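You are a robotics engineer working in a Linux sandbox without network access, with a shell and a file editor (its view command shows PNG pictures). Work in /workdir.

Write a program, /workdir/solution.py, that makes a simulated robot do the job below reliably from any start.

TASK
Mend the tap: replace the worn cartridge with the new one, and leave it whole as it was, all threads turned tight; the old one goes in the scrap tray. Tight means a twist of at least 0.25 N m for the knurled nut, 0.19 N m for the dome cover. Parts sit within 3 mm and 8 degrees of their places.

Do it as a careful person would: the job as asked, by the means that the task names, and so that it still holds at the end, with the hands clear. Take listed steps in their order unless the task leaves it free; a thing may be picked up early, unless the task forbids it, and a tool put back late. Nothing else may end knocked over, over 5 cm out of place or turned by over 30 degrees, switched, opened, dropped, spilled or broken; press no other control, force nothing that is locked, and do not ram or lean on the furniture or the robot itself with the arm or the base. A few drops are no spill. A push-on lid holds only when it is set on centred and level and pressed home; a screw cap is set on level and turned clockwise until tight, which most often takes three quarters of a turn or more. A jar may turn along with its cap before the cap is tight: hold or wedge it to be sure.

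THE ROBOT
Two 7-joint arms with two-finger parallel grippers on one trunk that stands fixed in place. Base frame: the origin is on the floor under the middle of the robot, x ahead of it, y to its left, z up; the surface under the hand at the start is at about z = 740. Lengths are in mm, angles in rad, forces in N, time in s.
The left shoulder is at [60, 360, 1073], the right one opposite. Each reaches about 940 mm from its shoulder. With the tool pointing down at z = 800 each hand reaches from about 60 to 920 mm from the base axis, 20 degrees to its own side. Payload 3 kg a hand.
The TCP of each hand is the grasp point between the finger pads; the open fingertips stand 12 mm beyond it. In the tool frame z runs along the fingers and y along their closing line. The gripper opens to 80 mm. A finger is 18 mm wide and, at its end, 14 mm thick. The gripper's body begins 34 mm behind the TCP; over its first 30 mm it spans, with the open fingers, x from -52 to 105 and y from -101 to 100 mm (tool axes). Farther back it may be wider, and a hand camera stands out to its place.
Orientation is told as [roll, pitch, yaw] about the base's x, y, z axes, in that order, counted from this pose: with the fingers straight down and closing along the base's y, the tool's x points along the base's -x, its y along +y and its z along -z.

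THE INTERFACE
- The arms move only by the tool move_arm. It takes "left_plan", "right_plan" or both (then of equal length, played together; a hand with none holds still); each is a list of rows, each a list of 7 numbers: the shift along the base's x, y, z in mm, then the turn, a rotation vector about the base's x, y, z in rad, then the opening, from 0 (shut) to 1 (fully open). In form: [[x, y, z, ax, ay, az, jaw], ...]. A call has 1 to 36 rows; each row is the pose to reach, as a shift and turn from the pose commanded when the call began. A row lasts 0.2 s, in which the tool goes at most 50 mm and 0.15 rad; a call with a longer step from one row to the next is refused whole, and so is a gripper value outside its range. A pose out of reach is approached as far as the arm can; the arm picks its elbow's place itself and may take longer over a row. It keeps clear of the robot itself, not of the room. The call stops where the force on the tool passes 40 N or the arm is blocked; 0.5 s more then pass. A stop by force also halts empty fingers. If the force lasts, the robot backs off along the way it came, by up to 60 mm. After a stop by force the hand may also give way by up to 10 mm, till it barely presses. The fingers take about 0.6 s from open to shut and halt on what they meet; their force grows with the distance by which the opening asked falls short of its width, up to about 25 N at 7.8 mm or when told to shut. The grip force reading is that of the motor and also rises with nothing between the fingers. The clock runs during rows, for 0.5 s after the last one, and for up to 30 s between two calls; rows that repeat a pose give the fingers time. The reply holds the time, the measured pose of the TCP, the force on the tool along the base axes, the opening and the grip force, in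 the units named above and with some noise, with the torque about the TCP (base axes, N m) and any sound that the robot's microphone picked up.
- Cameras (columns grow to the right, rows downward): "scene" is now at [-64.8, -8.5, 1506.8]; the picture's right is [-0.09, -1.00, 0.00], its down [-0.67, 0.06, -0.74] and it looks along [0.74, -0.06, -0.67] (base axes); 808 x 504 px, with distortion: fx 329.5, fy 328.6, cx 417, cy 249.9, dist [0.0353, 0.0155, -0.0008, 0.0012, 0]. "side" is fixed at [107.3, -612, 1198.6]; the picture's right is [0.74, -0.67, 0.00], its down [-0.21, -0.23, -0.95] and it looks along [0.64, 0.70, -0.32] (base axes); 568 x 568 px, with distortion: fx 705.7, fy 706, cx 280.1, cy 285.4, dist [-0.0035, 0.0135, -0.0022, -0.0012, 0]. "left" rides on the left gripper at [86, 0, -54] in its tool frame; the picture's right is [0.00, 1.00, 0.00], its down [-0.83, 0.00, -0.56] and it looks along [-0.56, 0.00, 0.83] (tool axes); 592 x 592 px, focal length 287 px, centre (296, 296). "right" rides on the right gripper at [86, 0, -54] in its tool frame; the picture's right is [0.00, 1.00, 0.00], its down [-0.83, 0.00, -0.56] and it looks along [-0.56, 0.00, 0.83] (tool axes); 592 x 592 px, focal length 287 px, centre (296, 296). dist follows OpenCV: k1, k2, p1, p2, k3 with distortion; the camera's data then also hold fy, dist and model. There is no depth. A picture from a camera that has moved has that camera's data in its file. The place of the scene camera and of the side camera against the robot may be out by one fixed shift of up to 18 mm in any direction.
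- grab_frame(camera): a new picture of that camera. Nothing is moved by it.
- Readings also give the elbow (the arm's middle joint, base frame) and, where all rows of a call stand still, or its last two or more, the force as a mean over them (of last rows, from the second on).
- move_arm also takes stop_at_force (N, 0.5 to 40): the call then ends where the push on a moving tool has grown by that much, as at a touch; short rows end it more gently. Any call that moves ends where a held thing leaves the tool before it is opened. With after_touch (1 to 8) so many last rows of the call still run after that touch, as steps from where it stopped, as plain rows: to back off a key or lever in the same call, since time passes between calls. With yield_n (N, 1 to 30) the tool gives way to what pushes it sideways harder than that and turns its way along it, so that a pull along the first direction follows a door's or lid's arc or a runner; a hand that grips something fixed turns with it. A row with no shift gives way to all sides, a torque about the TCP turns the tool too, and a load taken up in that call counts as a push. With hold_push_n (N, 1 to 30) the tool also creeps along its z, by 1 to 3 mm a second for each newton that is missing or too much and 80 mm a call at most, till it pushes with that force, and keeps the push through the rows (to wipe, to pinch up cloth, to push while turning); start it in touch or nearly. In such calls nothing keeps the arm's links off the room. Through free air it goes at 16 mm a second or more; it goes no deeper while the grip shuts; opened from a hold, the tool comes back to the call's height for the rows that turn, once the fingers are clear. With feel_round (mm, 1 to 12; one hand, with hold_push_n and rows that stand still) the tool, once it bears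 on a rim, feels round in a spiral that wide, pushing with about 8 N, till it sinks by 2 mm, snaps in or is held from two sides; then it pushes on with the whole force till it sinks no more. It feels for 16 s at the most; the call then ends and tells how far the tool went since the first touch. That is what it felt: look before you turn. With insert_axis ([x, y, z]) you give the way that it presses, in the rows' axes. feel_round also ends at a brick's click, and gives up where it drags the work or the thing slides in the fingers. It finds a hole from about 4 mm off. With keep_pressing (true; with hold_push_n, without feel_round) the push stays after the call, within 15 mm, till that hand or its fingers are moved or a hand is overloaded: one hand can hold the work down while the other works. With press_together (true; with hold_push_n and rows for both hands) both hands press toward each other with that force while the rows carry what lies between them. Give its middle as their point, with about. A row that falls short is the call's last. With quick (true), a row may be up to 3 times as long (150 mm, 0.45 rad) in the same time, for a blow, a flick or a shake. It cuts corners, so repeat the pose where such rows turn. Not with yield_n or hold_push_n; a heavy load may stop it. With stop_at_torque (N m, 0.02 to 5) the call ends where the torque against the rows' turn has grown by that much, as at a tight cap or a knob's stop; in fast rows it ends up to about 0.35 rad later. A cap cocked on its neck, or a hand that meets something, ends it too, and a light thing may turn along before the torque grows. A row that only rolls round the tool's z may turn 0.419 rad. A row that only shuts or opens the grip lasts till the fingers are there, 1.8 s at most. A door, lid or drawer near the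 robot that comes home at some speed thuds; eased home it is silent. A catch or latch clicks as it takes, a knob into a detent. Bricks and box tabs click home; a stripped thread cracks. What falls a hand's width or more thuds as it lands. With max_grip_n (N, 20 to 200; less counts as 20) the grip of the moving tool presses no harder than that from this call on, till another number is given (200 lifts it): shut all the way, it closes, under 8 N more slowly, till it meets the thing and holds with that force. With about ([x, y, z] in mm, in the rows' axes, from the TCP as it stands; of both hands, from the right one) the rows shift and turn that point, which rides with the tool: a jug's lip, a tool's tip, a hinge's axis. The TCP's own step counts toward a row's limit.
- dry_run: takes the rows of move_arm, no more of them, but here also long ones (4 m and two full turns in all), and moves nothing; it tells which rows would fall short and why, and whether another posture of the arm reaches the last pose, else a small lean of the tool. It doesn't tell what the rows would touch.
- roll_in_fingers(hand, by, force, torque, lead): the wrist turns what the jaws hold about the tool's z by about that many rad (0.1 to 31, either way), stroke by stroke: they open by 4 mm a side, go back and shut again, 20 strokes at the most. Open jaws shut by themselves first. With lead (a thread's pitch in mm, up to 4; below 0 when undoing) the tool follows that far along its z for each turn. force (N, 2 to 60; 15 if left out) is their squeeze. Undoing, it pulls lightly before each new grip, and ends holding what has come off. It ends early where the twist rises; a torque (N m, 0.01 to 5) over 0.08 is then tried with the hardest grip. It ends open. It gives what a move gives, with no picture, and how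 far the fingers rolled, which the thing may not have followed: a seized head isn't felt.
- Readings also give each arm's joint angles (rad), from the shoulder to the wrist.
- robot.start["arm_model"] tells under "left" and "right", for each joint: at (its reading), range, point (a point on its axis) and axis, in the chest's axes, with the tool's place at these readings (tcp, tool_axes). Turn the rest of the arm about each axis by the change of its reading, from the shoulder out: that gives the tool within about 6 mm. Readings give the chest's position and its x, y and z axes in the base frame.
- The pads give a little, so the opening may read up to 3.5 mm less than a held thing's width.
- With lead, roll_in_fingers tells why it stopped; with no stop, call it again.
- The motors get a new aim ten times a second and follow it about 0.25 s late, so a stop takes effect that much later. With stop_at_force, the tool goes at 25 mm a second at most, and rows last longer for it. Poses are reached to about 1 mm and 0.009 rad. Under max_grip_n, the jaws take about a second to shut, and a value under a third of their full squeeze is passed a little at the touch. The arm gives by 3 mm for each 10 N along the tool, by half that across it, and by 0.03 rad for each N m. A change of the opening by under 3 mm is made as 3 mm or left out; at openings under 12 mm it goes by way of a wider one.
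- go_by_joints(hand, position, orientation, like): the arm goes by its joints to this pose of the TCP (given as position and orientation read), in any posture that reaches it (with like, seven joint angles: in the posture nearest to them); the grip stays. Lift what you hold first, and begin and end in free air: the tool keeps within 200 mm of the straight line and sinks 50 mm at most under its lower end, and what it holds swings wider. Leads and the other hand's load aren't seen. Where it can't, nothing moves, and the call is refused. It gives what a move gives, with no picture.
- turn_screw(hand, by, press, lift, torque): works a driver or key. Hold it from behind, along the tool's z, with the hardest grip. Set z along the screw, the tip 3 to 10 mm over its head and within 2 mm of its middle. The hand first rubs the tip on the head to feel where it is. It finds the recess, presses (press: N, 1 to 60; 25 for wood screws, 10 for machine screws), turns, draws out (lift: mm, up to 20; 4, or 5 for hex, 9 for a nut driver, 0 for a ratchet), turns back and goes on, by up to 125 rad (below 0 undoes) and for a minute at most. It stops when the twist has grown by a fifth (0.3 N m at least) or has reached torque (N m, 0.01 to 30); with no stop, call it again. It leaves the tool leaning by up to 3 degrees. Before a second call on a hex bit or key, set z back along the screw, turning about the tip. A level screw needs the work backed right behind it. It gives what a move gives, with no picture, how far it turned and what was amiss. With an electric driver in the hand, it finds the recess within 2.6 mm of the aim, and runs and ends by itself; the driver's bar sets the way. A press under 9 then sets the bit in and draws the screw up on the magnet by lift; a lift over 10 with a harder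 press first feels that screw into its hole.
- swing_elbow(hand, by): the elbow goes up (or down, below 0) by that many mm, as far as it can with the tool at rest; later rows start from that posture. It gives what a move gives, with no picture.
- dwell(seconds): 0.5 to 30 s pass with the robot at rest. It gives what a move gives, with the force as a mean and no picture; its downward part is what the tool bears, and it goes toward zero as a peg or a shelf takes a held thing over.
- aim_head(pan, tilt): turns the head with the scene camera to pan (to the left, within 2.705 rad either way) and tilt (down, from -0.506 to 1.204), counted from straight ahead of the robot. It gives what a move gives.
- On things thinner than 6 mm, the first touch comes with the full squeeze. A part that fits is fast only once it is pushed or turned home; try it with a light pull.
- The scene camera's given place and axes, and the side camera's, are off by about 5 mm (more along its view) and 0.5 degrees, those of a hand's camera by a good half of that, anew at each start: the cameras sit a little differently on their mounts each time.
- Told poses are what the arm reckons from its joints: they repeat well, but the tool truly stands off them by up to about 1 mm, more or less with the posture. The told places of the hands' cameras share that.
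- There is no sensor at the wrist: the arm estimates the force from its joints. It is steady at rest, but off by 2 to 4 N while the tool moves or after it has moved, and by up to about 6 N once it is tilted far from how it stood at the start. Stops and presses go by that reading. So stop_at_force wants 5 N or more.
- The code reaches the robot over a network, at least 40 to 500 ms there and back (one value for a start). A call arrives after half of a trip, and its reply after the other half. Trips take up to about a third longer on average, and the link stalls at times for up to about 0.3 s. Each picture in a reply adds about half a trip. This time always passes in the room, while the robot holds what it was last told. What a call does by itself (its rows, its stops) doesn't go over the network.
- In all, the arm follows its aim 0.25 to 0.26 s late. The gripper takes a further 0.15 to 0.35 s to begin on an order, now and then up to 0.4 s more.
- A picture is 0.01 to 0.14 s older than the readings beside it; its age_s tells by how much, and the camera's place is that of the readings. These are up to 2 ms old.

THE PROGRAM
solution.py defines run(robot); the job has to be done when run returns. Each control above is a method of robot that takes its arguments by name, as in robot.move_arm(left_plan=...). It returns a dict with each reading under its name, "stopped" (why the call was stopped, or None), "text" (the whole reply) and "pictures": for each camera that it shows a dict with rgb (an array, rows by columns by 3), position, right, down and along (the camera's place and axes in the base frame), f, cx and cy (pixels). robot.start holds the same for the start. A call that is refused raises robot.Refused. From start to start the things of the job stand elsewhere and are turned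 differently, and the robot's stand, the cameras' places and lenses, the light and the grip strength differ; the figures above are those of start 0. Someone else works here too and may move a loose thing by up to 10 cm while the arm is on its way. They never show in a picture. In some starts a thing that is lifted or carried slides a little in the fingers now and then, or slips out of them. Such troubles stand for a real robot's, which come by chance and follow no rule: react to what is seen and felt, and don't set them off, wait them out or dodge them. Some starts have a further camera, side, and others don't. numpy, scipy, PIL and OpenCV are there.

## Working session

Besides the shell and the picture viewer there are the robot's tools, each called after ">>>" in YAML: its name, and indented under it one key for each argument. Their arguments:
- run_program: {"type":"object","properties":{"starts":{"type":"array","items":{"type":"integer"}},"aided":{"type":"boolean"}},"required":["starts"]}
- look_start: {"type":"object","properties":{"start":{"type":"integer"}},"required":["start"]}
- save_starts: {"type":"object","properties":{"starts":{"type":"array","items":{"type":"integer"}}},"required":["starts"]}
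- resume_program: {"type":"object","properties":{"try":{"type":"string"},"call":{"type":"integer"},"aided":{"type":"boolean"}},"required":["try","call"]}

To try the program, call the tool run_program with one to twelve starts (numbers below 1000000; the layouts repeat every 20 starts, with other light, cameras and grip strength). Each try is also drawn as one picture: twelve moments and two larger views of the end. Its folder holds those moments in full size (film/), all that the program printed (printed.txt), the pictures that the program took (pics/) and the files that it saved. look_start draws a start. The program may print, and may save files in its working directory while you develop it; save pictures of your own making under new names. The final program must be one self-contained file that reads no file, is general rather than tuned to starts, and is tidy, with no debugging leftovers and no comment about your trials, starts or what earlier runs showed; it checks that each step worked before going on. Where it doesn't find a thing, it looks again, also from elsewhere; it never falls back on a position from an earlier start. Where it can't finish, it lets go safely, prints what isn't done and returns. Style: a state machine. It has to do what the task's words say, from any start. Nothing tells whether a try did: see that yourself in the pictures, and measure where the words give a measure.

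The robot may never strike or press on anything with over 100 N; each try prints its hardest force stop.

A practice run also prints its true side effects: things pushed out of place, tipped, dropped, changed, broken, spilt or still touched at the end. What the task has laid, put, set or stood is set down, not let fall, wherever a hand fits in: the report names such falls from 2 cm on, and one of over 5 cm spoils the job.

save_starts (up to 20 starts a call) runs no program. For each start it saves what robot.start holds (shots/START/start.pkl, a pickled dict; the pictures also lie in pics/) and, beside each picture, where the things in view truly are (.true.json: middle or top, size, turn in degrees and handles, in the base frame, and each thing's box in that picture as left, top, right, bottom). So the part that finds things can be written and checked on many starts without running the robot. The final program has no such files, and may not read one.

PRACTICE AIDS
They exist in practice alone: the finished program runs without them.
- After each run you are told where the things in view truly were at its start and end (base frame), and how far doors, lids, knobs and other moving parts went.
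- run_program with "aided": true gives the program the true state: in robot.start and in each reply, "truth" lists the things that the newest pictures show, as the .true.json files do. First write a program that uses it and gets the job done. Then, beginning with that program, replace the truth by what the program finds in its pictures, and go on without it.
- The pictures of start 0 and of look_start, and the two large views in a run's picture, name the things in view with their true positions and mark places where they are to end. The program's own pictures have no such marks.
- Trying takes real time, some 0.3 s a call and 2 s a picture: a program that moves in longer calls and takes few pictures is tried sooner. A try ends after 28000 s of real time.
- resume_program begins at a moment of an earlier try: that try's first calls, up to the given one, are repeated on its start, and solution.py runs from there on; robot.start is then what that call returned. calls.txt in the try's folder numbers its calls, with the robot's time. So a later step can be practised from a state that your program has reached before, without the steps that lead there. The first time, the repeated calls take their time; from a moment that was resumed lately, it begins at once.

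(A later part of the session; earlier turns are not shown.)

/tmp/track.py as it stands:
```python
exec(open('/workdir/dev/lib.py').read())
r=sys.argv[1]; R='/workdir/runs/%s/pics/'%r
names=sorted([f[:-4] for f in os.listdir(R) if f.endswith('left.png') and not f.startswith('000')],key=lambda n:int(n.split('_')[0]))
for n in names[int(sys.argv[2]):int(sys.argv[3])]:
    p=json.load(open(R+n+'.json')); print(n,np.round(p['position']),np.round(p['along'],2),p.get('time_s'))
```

```bash
cd /workdir; ls runs | wc -l; ls runs | sed 's/_start.*//' | sort | uniq -c | tr '\n' ' '; echo; grep -H "ASKEW" runs/0[2-5]*/log.txt | wc -l; grep -H "ASKEW" runs/0[2-5]*/log.txt | cut -c1-190 | tail -170
```

```text
185
      1 002       1 003       1 004       1 005       1 006       1 007       1 008       1 009       1 010       1 011       1 012       1 013       6 014       1 015       1 016      12 017       1 018      12 019       1 020       1 021       1 022       1 023       1 024      12 025       2 026      12 027      12 028       1 029       1 030       1 031       1 032       1 033      12 034       1 035       1 036       1 037       1 038       1 039       1 040      12 041       1 042       1 043      12 044       8 045       1 046       1 047       1 048      12 049       1 050      12 051      12 052 
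903
runs/041_start3/log.txt: 104  184.1 ASKEW 0.38 1.00 lever tilt 106 mid [654.  -27.4 762.2] | truth [600.0, 95.0, 901.0] 7
runs/041_start3/log.txt: 111  201.2 ASKEW 0.28 1.00 lever tilt 161 mid [638.9 108.  785.2] | truth [600.0, 95.0, 901.0] 7
runs/041_start3/log.txt: 120  223.8 ASKEW 0.43 1.00 lever tilt 82 mid [661.3 209.1 773.9] | truth [600.0, 95.0, 901.0] 7
runs/041_start3/log.txt: 126  237.3 ASKEW 0.30 1.00 lever tilt 72 mid [589.1 172.1 794.5] | truth [600.0, 95.0, 901.0] 7
runs/041_start3/log.txt: 135  259.3 ASKEW 0.29 1.00 lever tilt 54 mid [540.1  99.7 762.9] | truth [600.0, 95.0, 901.0] 7
runs/041_start3/log.txt: 142  277.6 ASKEW 0.42 1.00 lever tilt 113 mid [ 565.6 -171.9  774.1] | truth [600.0, 95.0, 901.0] 7
runs/041_start3/log.txt: 151  300.4 ASKEW 0.33 1.00 lever tilt 106 mid [589.5  71.3 802.3] | truth [600.0, 95.0, 901.0] 7
runs/041_start3/log.txt: 159  323.6 ASKEW 0.38 1.00 lever tilt 100 mid [770.2 111.2 755. ] | truth [600.0, 95.0, 901.0] 7
runs/041_start3/log.txt: 168  342.0 ASKEW 0.27 1.00 lever tilt 100 mid [583.7  15.1 785.8] | truth [600.0, 95.0, 901.0] 7
runs/041_start3/log.txt: 176  363.2 ASKEW 0.39 1.00 lever tilt 91 mid [777.1 110.7 777.4] | truth [600.0, 95.0, 901.0] 7
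runs/041_start3/log.txt: 185  387.2 ASKEW 0.25 1.00 lever tilt 74 mid [606.2 123.8 799.2] | truth [600.0, 95.0, 901.0] 7
runs/041_start3/log.txt: 191  402.6 ASKEW 0.26 1.00 lever tilt 105 mid [344.4  61.9 772. ] | truth [600.0, 95.0, 901.0] 7
runs/041_start3/log.txt: 200  425.1 ASKEW 0.25 1.00 lever tilt 123 mid [497.2 100.8 777.9] | truth [600.0, 95.0, 901.0] 7
runs/041_start3/log.txt: 206  440.8 ASKEW 0.33 1.00 lever tilt 104 mid [502.4 152.7 766.9] | truth [600.0, 95.0, 901.0] 7
runs/041_start3/log.txt: 216  466.6 ASKEW 0.35 1.00 lever tilt 100 mid [768.8 150.7 776.9] | truth [600.0, 95.0, 901.0] 7
runs/041_start3/log.txt: 222  480.5 ASKEW 0.33 1.00 lever tilt 81 mid [571.9   3.9 803.8] | truth [600.0, 95.0, 901.0] 7
runs/041_start3/log.txt: 230  499.2 ASKEW 0.46 1.00 lever tilt 176 mid [641.2  94.2 892.3] | truth [600.0, 95.0, 901.0] 7
runs/041_start3/log.txt: 236  517.0 ASKEW 0.36 1.00 lever tilt 91 mid [637.4  86.4 812. ] | truth [600.0, 95.0, 901.0] 7
runs/041_start3/log.txt: 245  538.7 ASKEW 0.43 1.00 lever tilt 82 mid [661.1 209.5 774.3] | truth [600.0, 95.0, 901.0] 7
runs/041_start3/log.txt: 251  550.1 ASKEW 0.31 1.00 lever tilt 80 mid [565.1  73.2 793.2] | truth [600.0, 95.0, 901.0] 7
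runs/041_start3/log.txt: 261  576.9 ASKEW 0.24 1.00 lever tilt 70 mid [599.  131.9 819.7] | truth [600.0, 95.0, 901.0] 7
runs/041_start3/log.txt: 267  589.8 ASKEW 0.34 1.00 lever tilt 77 mid [513.9 136.5 779.6] | truth [600.0, 95.0, 901.0] 7
runs/041_start3/log.txt: 277  616.2 ASKEW 0.26 1.00 lever tilt 113 mid [689.6 164.9 817.3] | truth [600.0, 95.0, 901.0] 7
runs/041_start3/log.txt: 284  630.8 ASKEW 0.27 1.00 lever tilt 84 mid [583.2 167.5 822.2] | truth [600.0, 95.0, 901.0] 7
runs/041_start3/log.txt: 293  653.5 ASKEW 0.30 1.00 lever tilt 103 mid [588.9  74.1 798. ] | truth [600.0, 95.0, 901.0] 7
runs/041_start3/log.txt: 301  676.9 ASKEW 0.42 1.00 lever tilt 96 mid [779.2 110.1 768.2] | truth [600.0, 95.0, 901.0] 7
runs/041_start3/log.txt: 312  708.0 ASKEW 0.31 1.00 lever tilt 96 mid [772.2 151.  763.4] | truth [600.0, 95.0, 901.0] 7
runs/041_start3/log.txt: 318  719.6 ASKEW 0.43 1.00 lever tilt 107 mid [611.  -30.3 752.8] | truth [600.0, 95.0, 901.0] 7
runs/041_start3/log.txt: 327  740.3 ASKEW 0.30 1.00 lever tilt 85 mid [645.7  11.7 800.1] | truth [600.0, 95.0, 901.0] 7
runs/041_start3/log.txt: 335  763.6 ASKEW 0.34 1.00 lever tilt 84 mid [765.8 202.5 767.8] | truth [600.0, 95.0, 901.0] 7
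runs/041_start3/log.txt: 344  789.8 ASKEW 0.31 1.00 lever tilt 107 mid [622.  173.4 798. ] | truth [600.0, 95.0, 901.0] 7
runs/041_start3/log.txt: 352  814.0 ASKEW 0.48 1.00 lever tilt 79 mid [612.  210.3 751.5] | truth [600.0, 95.0, 901.0] 7
runs/041_start3/log.txt: 361  840.0 ASKEW 0.39 1.00 lever tilt 96 mid [ 560.4 -165.3  775.8] | truth [600.0, 95.0, 901.0] 7
runs/041_start3/log.txt: 367  856.8 ASKEW 0.39 1.00 lever tilt 85 mid [685.4 173.7 789.5] | truth [600.0, 95.0, 901.0] 7
runs/041_start3/log.txt: 376  882.0 ASKEW 0.32 1.00 lever tilt 86 mid [770.3 324.9 747.6] | truth [600.0, 95.0, 901.0] 7
runs/041_start3/log.txt: 382  898.1 ASKEW 0.32 1.00 lever tilt 111 mid [637.5 115.  792.6] | truth [600.0, 95.0, 901.0] 7
runs/041_start3/log.txt: 388  913.9 ASKEW 0.70 1.00 lever tilt 8 mid [639.3  94.  906.3] | truth [600.0, 95.0, 901.0] 7
runs/041_start3/log.txt: 615 1229.9 ASKEW 0.75 0.56 new cartridge tilt 1 mid [651.3 -70.1 787.7] | truth [652.0, -70.0, 788.0] 0
runs/041_start7/log.txt:  84  145.2 ASKEW 0.77 1.00 lever tilt 1 mid [538.8 386.7 768.6] | truth [499.0, 384.0, 769.0] 0
runs/041_start7/log.txt: 212  357.1 ASKEW 0.47 1.00 knurled nut tilt 105 mid [597.2 306.  780.9] | truth [598.0, 327.0, 759.0] 180
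runs/041_start7/log.txt: 221  382.6 ASKEW 0.81 1.00 knurled nut tilt 177 mid [599.  327.5 759. ] | truth [598.0, 327.0, 759.0] 180
runs/041_start7/log.txt: 242  419.2 ASKEW 0.78 1.00 knurled nut tilt 164 mid [602.7 327.4 758.6] | truth [600.0, 327.0, 759.0] 180
runs/041_start7/log.txt: 258  455.9 ASKEW 0.79 1.00 knurled nut tilt 178 mid [575.4 339.7 758.4] | truth [575.0, 340.0, 759.0] 180
runs/041_start7/log.txt: 277  492.5 ASKEW 0.84 1.00 knurled nut tilt 179 mid [586.4 337.7 758.4] | truth [586.0, 338.0, 759.0] 180
runs/041_start7/log.txt: 368  654.5 ASKEW 0.72 0.90 worn cartridge tilt 0 mid [ 619.  -133.   791.8] | truth [617.0, -132.0, 792.0] 0
runs/041_start7/log.txt: 435  754.8 ASKEW 0.78 0.81 new cartridge tilt 0 mid [504.1   6.6 786.6] | truth [504.0, 5.0, 788.0] 0
runs/041_start7/log.txt: 554  943.4 ASKEW 0.43 1.00 knurled nut tilt 11 mid [644.  192.  867.9] | truth [645.0, 132.0, 793.0] 0
runs/041_start7/log.txt: 560  963.5 ASKEW 0.93 1.00 knurled nut tilt 2 mid [646.5 132.3 792.7] | truth [645.0, 132.0, 793.0] 0
runs/041_start8/log.txt: 214  312.0 ASKEW 0.95 1.00 knurled nut tilt 1 mid [592.3 425.6 759.7] | truth [592.0, 426.0, 759.0] 0
runs/041_start9/log.txt:  87  142.7 ASKEW 0.77 1.00 lever tilt 49 mid [672.9  94.4 908.8] | truth [647.0, 94.0, 879.0] 49
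runs/042_start13/log.txt: 262  399.7 ASKEW 0.24 0.78 worn cartridge tilt 95 mid [ 585.9 -152.5  764.1] | truth [578.0, -194.0, 786.0] 64
runs/042_start13/log.txt: 273  428.3 ASKEW 0.27 0.53 worn cartridge tilt 78 mid [ 551.4 -226.   759.9] | truth [578.0, -194.0, 786.0] 64
runs/042_start13/log.txt: 280  444.8 ASKEW 0.63 0.94 worn cartridge tilt 64 mid [ 580.8 -193.9  785.7] | truth [578.0, -194.0, 786.0] 64
runs/042_start13/log.txt: 299  481.3 ASKEW 0.64 0.95 worn cartridge tilt 64 mid [ 580.8 -195.   786.6] | truth [578.0, -194.0, 786.0] 64
runs/049_start13/log.txt: 470  642.9 ASKEW 0.89 1.00 dome cover tilt 2 mid [601.9 225.9 765.5] | truth [601.0, 224.0, 764.0] 0
runs/049_start5/log.txt: 522  865.1 ASKEW 0.89 1.00 dome cover tilt 1 mid [627.5 273.9 765.5] | truth [628.0, 273.0, 764.0] 0
runs/049_start5/log.txt: 610  993.8 ASKEW 0.19 1.00 lever tilt 91 mid [535.8 283.4 754.2] | truth [669.0, 486.0, 28.0] 11
runs/049_start5/log.txt: 619 1021.6 ASKEW 0.35 1.00 lever tilt 94 mid [626.9 177.6 788. ] | truth [669.0, 486.0, 28.0] 11
runs/049_start5/log.txt: 625 1038.4 ASKEW 0.33 1.00 lever tilt 107 mid [671.3 174.9 793.7] | truth [669.0, 486.0, 28.0] 11
runs/049_start5/log.txt: 634 1064.9 ASKEW 0.44 1.00 lever tilt 79 mid [660.4 210.9 755.7] | truth [669.0, 486.0, 28.0] 11
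runs/049_start5/log.txt: 640 1081.9 ASKEW 0.36 1.00 lever tilt 97 mid [680.9 179.8 817.3] | truth [669.0, 486.0, 28.0] 11
runs/049_start5/log.txt: 649 1108.1 ASKEW 0.40 1.00 lever tilt 79 mid [703.7 210.5 766.4] | truth [669.0, 486.0, 28.0] 11
runs/049_start5/log.txt: 655 1122.2 ASKEW 0.29 1.00 lever tilt 104 mid [641.  119.1 789.2] | truth [669.0, 486.0, 28.0] 11
runs/049_start5/log.txt: 665 1155.0 ASKEW 0.27 1.00 lever tilt 90 mid [708.2 178.8 789.2] | truth [669.0, 486.0, 28.0] 11
runs/049_start5/log.txt: 671 1169.7 ASKEW 0.43 1.00 lever tilt 77 mid [708.2 525.5 766.5] | truth [669.0, 486.0, 28.0] 11
runs/049_start5/log.txt: 680 1191.5 ASKEW 0.38 1.00 lever tilt 68 mid [815.7 421.3 753.2] | truth [669.0, 486.0, 28.0] 11
runs/049_start5/log.txt: 686 1210.7 ASKEW 0.26 1.00 lever tilt 97 mid [819.3 340.7 756.4] | truth [669.0, 486.0, 28.0] 11
runs/049_start5/log.txt: 695 1238.2 ASKEW 0.28 1.00 lever tilt 104 mid [547.2 107.1 764.5] | truth [669.0, 486.0, 28.0] 11
runs/049_start5/log.txt: 702 1257.0 ASKEW 0.30 1.00 lever tilt 76 mid [470.4 133.1 768.5] | truth [669.0, 486.0, 28.0] 11
runs/049_start5/log.txt: 713 1288.8 ASKEW 0.45 1.00 lever tilt 79 mid [ 641.6 -179.9  755.1] | truth [669.0, 486.0, 28.0] 11
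runs/049_start5/log.txt: 719 1300.9 ASKEW 0.37 1.00 lever tilt 107 mid [687.5  11.3 799.3] | truth [669.0, 486.0, 28.0] 11
runs/049_start5/log.txt: 729 1328.6 ASKEW 0.46 1.00 lever tilt 96 mid [832.7 124.4 778. ] | truth [669.0, 486.0, 28.0] 11
runs/049_start5/log.txt: 735 1344.1 ASKEW 0.41 1.00 lever tilt 103 mid [578.2  87.4 755. ] | truth [669.0, 486.0, 28.0] 11
runs/049_start5/log.txt: 747 1378.7 ASKEW 0.42 1.00 lever tilt 105 mid [ 693.7 -322.   766. ] | truth [669.0, 486.0, 28.0] 11
runs/049_start5/log.txt: 754 1395.6 ASKEW 0.47 1.00 lever tilt 94 mid [ 693.3 -325.1  770.3] | truth [669.0, 486.0, 28.0] 11
runs/049_start5/log.txt: 762 1417.5 ASKEW 0.16 1.00 lever tilt 83 mid [529.3 283.2 755.3] | truth [669.0, 486.0, 28.0] 11
runs/049_start5/log.txt: 772 1443.2 ASKEW 0.52 1.00 lever tilt 101 mid [623.9 190.2 793.7] | truth [669.0, 486.0, 28.0] 11
runs/049_start5/log.txt: 778 1458.9 ASKEW 0.23 1.00 lever tilt 135 mid [358.6 239.  761.2] | truth [669.0, 486.0, 28.0] 11
runs/049_start5/log.txt: 787 1485.0 ASKEW 0.24 1.00 lever tilt 134 mid [402.9 126.6 758.6] | truth [669.0, 486.0, 28.0] 11
runs/049_start5/log.txt: 793 1500.3 ASKEW 0.19 1.00 lever tilt 153 mid [352.6 208.3 753.3] | truth [669.0, 486.0, 28.0] 11
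runs/049_start5/log.txt: 803 1529.7 ASKEW 0.32 1.00 lever tilt 99 mid [639.7  78.  799.8] | truth [669.0, 486.0, 28.0] 11
runs/049_start5/log.txt: 809 1543.4 ASKEW 0.29 1.00 lever tilt 70 mid [470.7 131.4 766.3] | truth [669.0, 486.0, 28.0] 11
runs/049_start5/log.txt: 819 1573.7 ASKEW 0.17 1.00 lever tilt 172 mid [559.3 237.2 775.9] | truth [669.0, 486.0, 28.0] 11
runs/049_start5/log.txt: 825 1589.3 ASKEW 0.40 1.00 lever tilt 103 mid [519.4 514.1 767.8] | truth [669.0, 486.0, 28.0] 11
runs/049_start5/log.txt: 835 1620.1 ASKEW 0.25 1.00 lever tilt 157 mid [879.1 453.1 749.2] | truth [669.0, 486.0, 28.0] 11
runs/049_start5/log.txt: 841 1636.5 ASKEW 0.35 1.00 lever tilt 105 mid [661.8 226.2 765.5] | truth [669.0, 486.0, 28.0] 11
runs/049_start5/log.txt: 850 1661.1 ASKEW 0.30 1.00 lever tilt 91 mid [562.6 150.9 765.7] | truth [669.0, 486.0, 28.0] 11
runs/049_start5/log.txt: 856 1677.8 ASKEW 0.44 1.00 lever tilt 91 mid [625.7 184.9 788.1] | truth [669.0, 486.0, 28.0] 11
runs/049_start5/log.txt: 865 1699.0 ASKEW 0.31 1.00 lever tilt 96 mid [708.3  14.  805.7] | truth [669.0, 486.0, 28.0] 11
runs/049_start5/log.txt: 873 1723.2 ASKEW 0.39 1.00 lever tilt 70 mid [ 637.2 -180.6  773.5] | truth [669.0, 486.0, 28.0] 11
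runs/049_start5/log.txt: 882 1749.1 ASKEW 0.29 1.00 lever tilt 104 mid [592.5  91.8 758.7] | truth [669.0, 486.0, 28.0] 11
runs/049_start5/log.txt: 888 1765.1 ASKEW 0.34 1.00 lever tilt 84 mid [562.8 103.4 771.8] | truth [669.0, 486.0, 28.0] 11
runs/049_start5/log.txt: 899 1800.3 ASKEW 0.50 1.00 lever tilt 85 mid [ 707.3 -159.8  758.3] | truth [669.0, 486.0, 28.0] 11
runs/049_start5/log.txt: 906 1820.0 ASKEW 0.49 1.00 lever tilt 96 mid [ 707.8 -325.6  758. ] | truth [669.0, 486.0, 28.0] 11
runs/049_start5/log.txt: 914 1843.1 ASKEW 0.16 1.00 lever tilt 83 mid [529.4 289.7 753.3] | truth [669.0, 486.0, 28.0] 11
runs/049_start5/log.txt: 924 1869.0 ASKEW 0.44 1.00 lever tilt 87 mid [621.5 184.5 807.1] | truth [669.0, 486.0, 28.0] 11
runs/049_start5/log.txt: 930 1884.5 ASKEW 0.21 1.00 lever tilt 148 mid [358.4 221.  763.9] | truth [669.0, 486.0, 28.0] 11
runs/049_start5/log.txt: 939 1909.7 ASKEW 0.34 1.00 lever tilt 85 mid [373.9  88.3 781. ] | truth [669.0, 486.0, 28.0] 11
runs/049_start5/log.txt: 947 1938.2 ASKEW 0.29 1.00 lever tilt 105 mid [396.9 129.2 750.7] | truth [669.0, 486.0, 28.0] 11
runs/049_start5/log.txt: 956 1964.3 ASKEW 0.29 1.00 lever tilt 70 mid [471.  131.8 767.3] | truth [669.0, 486.0, 28.0] 11
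runs/049_start5/log.txt: 962 1980.5 ASKEW 0.20 1.00 lever tilt 99 mid [346.2 206.1 762.2] | truth [669.0, 486.0, 28.0] 11
runs/049_start5/log.txt: 972 2012.7 ASKEW 0.29 1.00 lever tilt 96 mid [570.9 204.1 753.9] | truth [669.0, 486.0, 28.0] 11
runs/049_start5/log.txt: 978 2028.8 ASKEW 0.27 1.00 lever tilt 65 mid [480.2  89.2 776. ] | truth [669.0, 486.0, 28.0] 11
runs/049_start5/log.txt: 988 2059.0 ASKEW 0.42 1.00 lever tilt 89 mid [626.6 184.4 788.9] | truth [669.0, 486.0, 28.0] 11
runs/049_start5/log.txt: 994 2070.3 ASKEW 0.53 1.00 lever tilt 98 mid [843.   94.7 747.1] | truth [669.0, 486.0, 28.0] 11
runs/049_start5/log.txt:1003 2098.3 ASKEW 0.25 1.00 lever tilt 101 mid [548.9  85.9 761.3] | truth [669.0, 486.0, 28.0] 11
runs/049_start5/log.txt:1010 2118.4 ASKEW 0.27 1.00 lever tilt 107 mid [883.1 293.2 742. ] | truth [669.0, 486.0, 28.0] 11
runs/049_start5/log.txt:1019 2146.9 ASKEW 0.35 1.00 lever tilt 86 mid [564.1  98.4 762.4] | truth [669.0, 486.0, 28.0] 11
runs/049_start5/log.txt:1026 2166.6 ASKEW 0.27 1.00 lever tilt 86 mid [885.7 256.5 781. ] | truth [669.0, 486.0, 28.0] 11
runs/049_start5/log.txt:1035 2190.0 ASKEW 0.37 1.00 lever tilt 83 mid [702.2  12.5 810.7] | truth [669.0, 486.0, 28.0] 11
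runs/049_start5/log.txt:1043 2214.5 ASKEW 0.42 1.00 lever tilt 87 mid [ 634.9 -196.9  767.4] | truth [669.0, 486.0, 28.0] 11
runs/049_start5/log.txt:1054 2243.0 ASKEW 0.33 1.00 lever tilt 152 mid [ 822.8 -240.3  744.4] | truth [669.0, 486.0, 28.0] 11
runs/049_start5/log.txt:1060 2256.1 ASKEW 0.51 1.00 lever tilt 97 mid [ 708.5 -326.4  760.7] | truth [669.0, 486.0, 28.0] 11
runs/049_start5/log.txt:1068 2277.8 ASKEW 0.10 1.00 lever tilt 159 mid [515.9 258.4 753.3] | truth [669.0, 486.0, 28.0] 11
runs/049_start5/log.txt:1078 2303.4 ASKEW 0.54 1.00 lever tilt 101 mid [623.9 189.7 792.4] | truth [669.0, 486.0, 28.0] 11
runs/049_start5/log.txt:1084 2319.3 ASKEW 0.27 1.00 lever tilt 102 mid [397.9 271.8 747.5] | truth [669.0, 486.0, 28.0] 11
runs/049_start5/log.txt:1093 2344.2 ASKEW 0.24 1.00 lever tilt 145 mid [356.4 194.5 769. ] | truth [669.0, 486.0, 28.0] 11
runs/049_start5/log.txt:1100 2361.8 ASKEW 0.36 1.00 lever tilt 83 mid [564.  186.1 760.9] | truth [669.0, 486.0, 28.0] 11
runs/049_start5/log.txt:1109 2383.2 ASKEW 0.50 1.00 lever tilt 77 mid [623.8 218.  769.1] | truth [669.0, 486.0, 28.0] 11
runs/049_start5/log.txt:1115 2396.4 ASKEW 0.34 1.00 lever tilt 105 mid [589.5  89.4 758.2] | truth [669.0, 486.0, 28.0] 11
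runs/049_start5/log.txt:1125 2428.1 ASKEW 0.39 1.00 lever tilt 74 mid [706.4 210.9 760.7] | truth [669.0, 486.0, 28.0] 11
runs/049_start5/log.txt:1131 2442.8 ASKEW 0.42 1.00 lever tilt 103 mid [522.  515.9 760.5] | truth [669.0, 486.0, 28.0] 11
runs/049_start5/log.txt:1140 2464.7 ASKEW 0.52 1.00 lever tilt 98 mid [842.1  94.1 749.8] | truth [669.0, 486.0, 28.0] 11
runs/049_start5/log.txt:1147 2486.1 ASKEW 0.20 1.00 lever tilt 94 mid [884.7 451.3 749.6] | truth [669.0, 486.0, 28.0] 11
runs/049_start5/log.txt:1156 2513.4 ASKEW 0.27 1.00 lever tilt 94 mid [555.3 157.5 768.4] | truth [669.0, 486.0, 28.0] 11
runs/049_start5/log.txt:1162 2530.7 ASKEW 0.42 1.00 lever tilt 78 mid [631.5 225.8 791.8] | truth [669.0, 486.0, 28.0] 11
runs/049_start5/log.txt:1171 2558.6 ASKEW 0.25 1.00 lever tilt 92 mid [702.2 177.  809.1] | truth [669.0, 486.0, 28.0] 11
runs/049_start5/log.txt:1177 2574.9 ASKEW 0.34 1.00 lever tilt 100 mid [801.6 340.9 770.6] | truth [669.0, 486.0, 28.0] 11
runs/049_start5/log.txt:1187 2604.6 ASKEW 0.48 1.00 lever tilt 97 mid [832.4 124.7 773.8] | truth [669.0, 486.0, 28.0] 11
runs/049_start5/log.txt:1193 2620.0 ASKEW 0.34 1.00 lever tilt 84 mid [563.5 103.3 769.7] | truth [669.0, 486.0, 28.0] 11
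runs/049_start5/log.txt:1204 2655.6 ASKEW 0.44 1.00 lever tilt 78 mid [ 643.1 -180.5  759.5] | truth [669.0, 486.0, 28.0] 11
runs/049_start5/log.txt:1211 2676.5 ASKEW 0.37 1.00 lever tilt 118 mid [ 703.3 -193.9  764.3] | truth [669.0, 486.0, 28.0] 11
runs/049_start5/log.txt:1218 2697.4 ASKEW 0.13 1.00 lever tilt 140 mid [515.7 261.8 755.3] | truth [669.0, 486.0, 28.0] 11
runs/049_start5/log.txt:1229 2724.0 ASKEW 0.53 1.00 lever tilt 101 mid [623.2 190.6 796.8] | truth [669.0, 486.0, 28.0] 11
runs/049_start5/log.txt:1236 2740.4 ASKEW 0.33 1.00 lever tilt 125 mid [384.5 138.4 763. ] | truth [669.0, 486.0, 28.0] 11
runs/049_start5/log.txt:1247 2779.0 ASKEW 0.28 1.00 lever tilt 106 mid [396.8 140.3 751.1] | truth [669.0, 486.0, 28.0] 11
runs/049_start5/log.txt:1254 2795.5 ASKEW 0.54 1.00 lever tilt 77 mid [666.4 174.7 791.6] | truth [669.0, 486.0, 28.0] 11
runs/049_start5/log.txt:1264 2826.9 ASKEW 0.41 1.00 lever tilt 85 mid [701.6 211.8 770.4] | truth [669.0, 486.0, 28.0] 11
runs/049_start5/log.txt:1270 2841.7 ASKEW 0.24 1.00 lever tilt 157 mid [539.6  60.2 759. ] | truth [669.0, 486.0, 28.0] 11
runs/049_start5/log.txt:1282 2879.0 ASKEW 0.41 1.00 lever tilt 76 mid [522.  525.9 765.9] | truth [669.0, 486.0, 28.0] 11
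runs/049_start5/log.txt:1289 2897.5 ASKEW 0.28 1.00 lever tilt 73 mid [471.1 133.9 767.2] | truth [669.0, 486.0, 28.0] 11
runs/049_start5/log.txt:1298 2924.3 ASKEW 0.51 1.00 lever tilt 80 mid [661.4 208.5 753. ] | truth [669.0, 486.0, 28.0] 11
runs/049_start5/log.txt:1304 2940.6 ASKEW 0.31 1.00 lever tilt 89 mid [682.5 131.8 786. ] | truth [669.0, 486.0, 28.0] 11
runs/049_start5/log.txt:1313 2965.7 ASKEW 0.42 1.00 lever tilt 90 mid [624.9 185.  789.8] | truth [669.0, 486.0, 28.0] 11
runs/049_start5/log.txt:1319 2981.6 ASKEW 0.30 1.00 lever tilt 90 mid [562.1 149.4 763.4] | truth [669.0, 486.0, 28.0] 11
runs/049_start5/log.txt:1330 3017.4 ASKEW 0.46 1.00 lever tilt 74 mid [ 641.7 -178.4  754.5] | truth [669.0, 486.0, 28.0] 11
runs/049_start5/log.txt:1337 3037.7 ASKEW 0.39 1.00 lever tilt 88 mid [736.  188.  807.6] | truth [669.0, 486.0, 28.0] 11
runs/049_start5/log.txt:1348 3064.8 ASKEW 0.38 1.00 lever tilt 97 mid [839.1  86.6 770.2] | truth [669.0, 486.0, 28.0] 11
runs/049_start5/log.txt:1355 3085.9 ASKEW 0.36 1.00 lever tilt 77 mid [ 705.2 -192.5  773.9] | truth [669.0, 486.0, 28.0] 11
runs/049_start5/log.txt:1364 3111.7 ASKEW 0.35 1.00 lever tilt 85 mid [ 699.2 -149.7  781. ] | truth [669.0, 486.0, 28.0] 11
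runs/049_start5/log.txt:1370 3128.8 ASKEW 0.47 1.00 lever tilt 88 mid [ 697.3 -327.6  766.4] | truth [669.0, 486.0, 28.0] 11
runs/049_start5/log.txt:1378 3150.8 ASKEW 0.17 1.00 lever tilt 83 mid [529.3 290.3 754.9] | truth [669.0, 486.0, 28.0] 11
runs/049_start5/log.txt:1388 3176.7 ASKEW 0.54 1.00 lever tilt 101 mid [623.9 190.  793.9] | truth [669.0, 486.0, 28.0] 11
runs/049_start5/log.txt:1394 3192.1 ASKEW 0.28 1.00 lever tilt 83 mid [408.7 243.2 748.4] | truth [669.0, 486.0, 28.0] 11
runs/049_start5/log.txt:1404 3221.3 ASKEW 0.34 1.00 lever tilt 83 mid [565.1 207.8 762.3] | truth [669.0, 486.0, 28.0] 11
runs/049_start5/log.txt:1410 3235.5 ASKEW 0.21 1.00 lever tilt 137 mid [350.1 203.3 768.4] | truth [669.0, 486.0, 28.0] 11
runs/049_start5/log.txt:1420 3265.5 ASKEW 0.33 1.00 lever tilt 82 mid [625.3  69.3 791.2] | truth [669.0, 486.0, 28.0] 11
runs/049_start5/log.txt:1426 3279.4 ASKEW 0.28 1.00 lever tilt 71 mid [470.9 131.9 767. ] | truth [669.0, 486.0, 28.0] 11
runs/049_start5/log.txt:1436 3310.3 ASKEW 0.39 1.00 lever tilt 103 mid [522.  515.5 762.2] | truth [669.0, 486.0, 28.0] 11
runs/049_start5/log.txt:1442 3326.2 ASKEW 0.13 1.00 lever tilt 165 mid [491.4  65.2 750.1] | truth [669.0, 486.0, 28.0] 11
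runs/049_start5/log.txt:1451 3348.3 ASKEW 0.56 1.00 lever tilt 98 mid [843.1  95.2 746.4] | truth [669.0, 486.0, 28.0] 11
runs/049_start5/log.txt:1458 3367.7 ASKEW 0.40 1.00 lever tilt 80 mid [623.4 204.4 764.8] | truth [669.0, 486.0, 28.0] 11
runs/049_start5/log.txt:1467 3394.4 ASKEW 0.28 1.00 lever tilt 104 mid [551.3 155.1 769.8] | truth [669.0, 486.0, 28.0] 11
runs/049_start5/log.txt:1474 3414.1 ASKEW 0.20 1.00 lever tilt 95 mid [874.5 452.5 771.1] | truth [669.0, 486.0, 28.0] 11
runs/049_start5/log.txt:1485 3450.8 ASKEW 0.40 1.00 lever tilt 77 mid [ 640.4 -181.1  764.5] | truth [669.0, 486.0, 28.0] 11
runs/049_start5/log.txt:1491 3464.6 ASKEW 0.31 1.00 lever tilt 81 mid [622.7   4.3 801.7] | truth [669.0, 486.0, 28.0] 11
runs/049_start5/log.txt:1502 3499.9 ASKEW 0.49 1.00 lever tilt 85 mid [ 708.7 -159.   752.7] | truth [669.0, 486.0, 28.0] 11
runs/049_start5/log.txt:1508 3517.1 ASKEW 0.21 1.00 lever tilt 160 mid [548.5 106.9 762.7] | truth [669.0, 486.0, 28.0] 11
runs/049_start5/log.txt:1519 3551.0 ASKEW 0.43 1.00 lever tilt 116 mid [ 702.7 -192.4  759.7] | truth [669.0, 486.0, 28.0] 11
runs/049_start5/log.txt:1525 3568.2 ASKEW 0.50 1.00 lever tilt 88 mid [ 724.1 -325.5  757.4] | truth [669.0, 486.0, 28.0] 11
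```

```bash
cd /workdir; cat runs/052_start107/printed.txt; ls runs/052_start107; python /tmp/track.py 052_start107 25 90; cat runs/052_start110/printed.txt; python /tmp/track.py 052_start110 10 40
```

```text
PUT_DOWN: a part has slipped out of the left hand
DRAG: there is no room for the hand at the knurled nut
DRAG: there is no room for the hand at the knurled nut
DRAG: there is no room for the hand at the knurled nut
DRAG: there is no room for the hand at the knurled nut
DRAG: there is no room for the hand at the knurled nut
DRAG: there is no room for the hand at the knurled nut
Not done: the new cartridge is not fast in its place; the knurled nut is not fast in its place; the dome cover is not fast in its place; the lever is not fast in its place; the worn cartridge is not in the scrap tray.
calls.txt
film
film.png
pics
printed.txt
solution.py
182_left [ 547.  575. 1027.] [-0.23 -0.51 -0.83] None
185_left [ 649.  207. 1007.] [-0.36 -0.43 -0.83] None
240_left [553. 183. 977.] [ 0.55  0.07 -0.83] None
248_left [ 625.  399. 1006.] [-0.38 -0.41 -0.83] None
251_left [ 514.  357. 1006.] [ 0.56 -0.06 -0.83] None
255_left [ 485.  359. 1046.] [ 0.56 -0.06 -0.83] None
258_left [ 704.  301. 1007.] [-0.51 -0.22 -0.83] None
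262_left [ 586.  309. 1006.] [ 0.48 -0.28 -0.83] None
265_left [ 477.  252. 1006.] [ 0.26 -0.5  -0.83] None
268_left [ 479.  134. 1007.] [ 0.25  0.5  -0.83] None
272_left [ 531.  229. 1047.] [ 0.25  0.5  -0.83] None
275_left [ 604.  488. 1006.] [-0.11 -0.55 -0.83] None
279_left [ 532.  395. 1007.] [ 0.51  0.24 -0.83] None
282_left [ 636.  380. 1007.] [-0.38 -0.4  -0.83] None
285_left [ 524.  340. 1006.] [ 0.56 -0.07 -0.82] None
289_left [ 574.  356. 1046.] [ 0.56 -0.07 -0.83] None
292_left [ 711.  239. 1007.] [-0.55 -0.11 -0.83] None
295_left [ 598.  271. 1006.] [ 0.42 -0.38 -0.83] None
299_left [ 660.  179. 1006.] [ 0.56  0.03 -0.82] None
302_left [ 663.  172. 1007.] [ 0.55  0.09 -0.83] None
305_left [ 455.  504. 1027.] [ 0.55  0.09 -0.83] None
319_left [ 689.  150. 1005.] [ 0.54  0.18 -0.82] None
322_left [ 687.  162. 1006.] [ 0.57  0.08 -0.82] None
325_left [ 667.  149. 1045.] [ 0.57  0.08 -0.82] None
329_left [ 695.  181. 1006.] [ 0.56  0.09 -0.82] None
332_left [ 693.  193. 1006.] [ 0.57 -0.01 -0.82] None
335_left [ 452.  518. 1025.] [ 0.57 -0.01 -0.82] None
339_left [ 722.  170. 1007.] [ 0.56  0.06 -0.83] None
342_left [ 721.  181. 1007.] [ 0.56 -0.04 -0.83] None
347_left [ 453.  522. 1027.] [ 0.56 -0.04 -0.83] None
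358_left [ 692.  168. 1006.] [ 0.56  0.02 -0.83] None
361_left [ 693.  160. 1006.] [ 0.56  0.09 -0.83] None
366_left [ 673.  148. 1047.] [ 0.56  0.09 -0.83] None
369_left [ 693.  175. 1008.] [ 0.56  0.06 -0.83] None
372_left [ 695.  167. 1007.] [ 0.55  0.12 -0.83] None
375_left [ 456.  501. 1028.] [ 0.55  0.12 -0.83] None
379_left [ 721.  167. 1006.] [ 0.56  0.06 -0.82] None
383_left [ 720.  181. 1006.] [ 0.56 -0.04 -0.82] None
386_left [ 453.  521. 1026.] [ 0.57 -0.04 -0.82] None
390_left [ 722.  168. 1006.] [ 0.56  0.06 -0.82] None
393_left [ 722.  180. 1006.] [ 0.56 -0.04 -0.83] None
397_left [ 454.  520. 1027.] [ 0.56 -0.04 -0.83] None
402_left [ 721.  168. 1006.] [ 0.56  0.05 -0.82] None
405_left [ 720.  179. 1006.] [ 0.56 -0.05 -0.82] None
409_left [ 454.  521. 1028.] [ 0.56 -0.05 -0.83] None
412_left [ 722.  171. 1006.] [ 0.56  0.07 -0.83] None
415_left [ 721.  183. 1006.] [ 0.56 -0.03 -0.83] None
418_left [ 453.  521. 1027.] [ 0.56 -0.04 -0.82] None
PUT_DOWN: a part has slipped out of the left hand
CHECK_PLACE: the lever is not to be found
CHECK_PLACE: the lever is not to be found
CHECK_PLACE: the lever is not to be found
CHECK_PLACE: the lever is not to be found
CHECK_PLACE: the lever is not to be found
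CHECK_PLACE: the lever is not to be found
Not done: the new cartridge is not fast in its place; the knurled nut is not fast in its place; the dome cover is not fast in its place; the lever is not fast in its place; the worn cartridge is not in the scrap tray.
041_left [ 500.  184. 1046.] [ 0.47 -0.32 -0.83] None
045_left [ 529.   84. 1006.] [ 0.47 -0.32 -0.83] None
049_left [ 517.  392. 1036.] [ 0.47 -0.32 -0.83] None
052_left [ 517.  173. 1036.] [ 0.47 -0.32 -0.83] None
056_left [ 564.  -47. 1036.] [ 0.47 -0.32 -0.83] None
060_left [ 466.  503. 1027.] [ 0.47 -0.32 -0.83] None
063_left [ 654.  257. 1006.] [-0.43 -0.36 -0.82] None
077_left [717. 310. 944.] [-0.62 -0.53 -0.58] None
085_left [ 674.  303. 1007.] [-0.27 -0.49 -0.83] None
089_left [ 576.  238. 1007.] [ 0.56  0.06 -0.83] None
093_left [ 674.  302. 1006.] [-0.27 -0.49 -0.83] None
097_left [ 576.  236. 1007.] [ 0.56  0.07 -0.83] None
101_left [ 544.  234. 1047.] [ 0.56  0.06 -0.83] None
105_left [ 668.  100. 1006.] [ 0.55  0.09 -0.83] None
108_left [ 669.   93. 1007.] [ 0.54  0.14 -0.83] None
112_left [ 658.  406. 1007.] [-0.41 -0.38 -0.83] None
116_left [ 544.  374. 1006.] [ 0.55 -0.11 -0.83] None
119_left [ 488.  153. 1046.] [ 0.55 -0.11 -0.83] None
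123_left [ 513.  381. 1006.] [-0.01 -0.56 -0.83] None
126_left [ 457.  277. 1006.] [ 0.46  0.32 -0.83] None
130_left [ 549.  105. 1006.] [ 0.55  0.14 -0.82] None
133_left [ 592.   58. 1007.] [ 0.18  0.53 -0.83] None
137_left [ 544.  274. 1046.] [ 0.18  0.53 -0.83] None
142_left [ 656.  364. 1006.] [-0.36 -0.43 -0.83] None
145_left [ 547.  319. 1007.] [ 0.56 -0.05 -0.83] None
149_left [ 804.   84. 1007.] [-0.54 -0.14 -0.83] None
154_left [ 673.   72. 1006.] [ 0.56 -0.06 -0.83] None
157_left [ 576.  104. 1046.] [ 0.56 -0.06 -0.83] None
161_left [ 703.   39. 1006.] [-0.43 -0.36 -0.83] None
165_left [ 589.   14. 1006.] [ 0.55 -0.14 -0.83] None
```

```bash
cd /workdir; cat > /tmp/a.py <<'E'
import cv2,numpy as np
R='runs/052_start107/pics/'
ims=[cv2.imread(R+'%03d_left.png'%n) for n in (248,251,255,275,279,299)]
cv2.imwrite('v/m1.png',np.vstack([np.hstack(ims[:3]),np.hstack(ims[3:])]))
E
python /tmp/a.py
```

```text
(no output)
```

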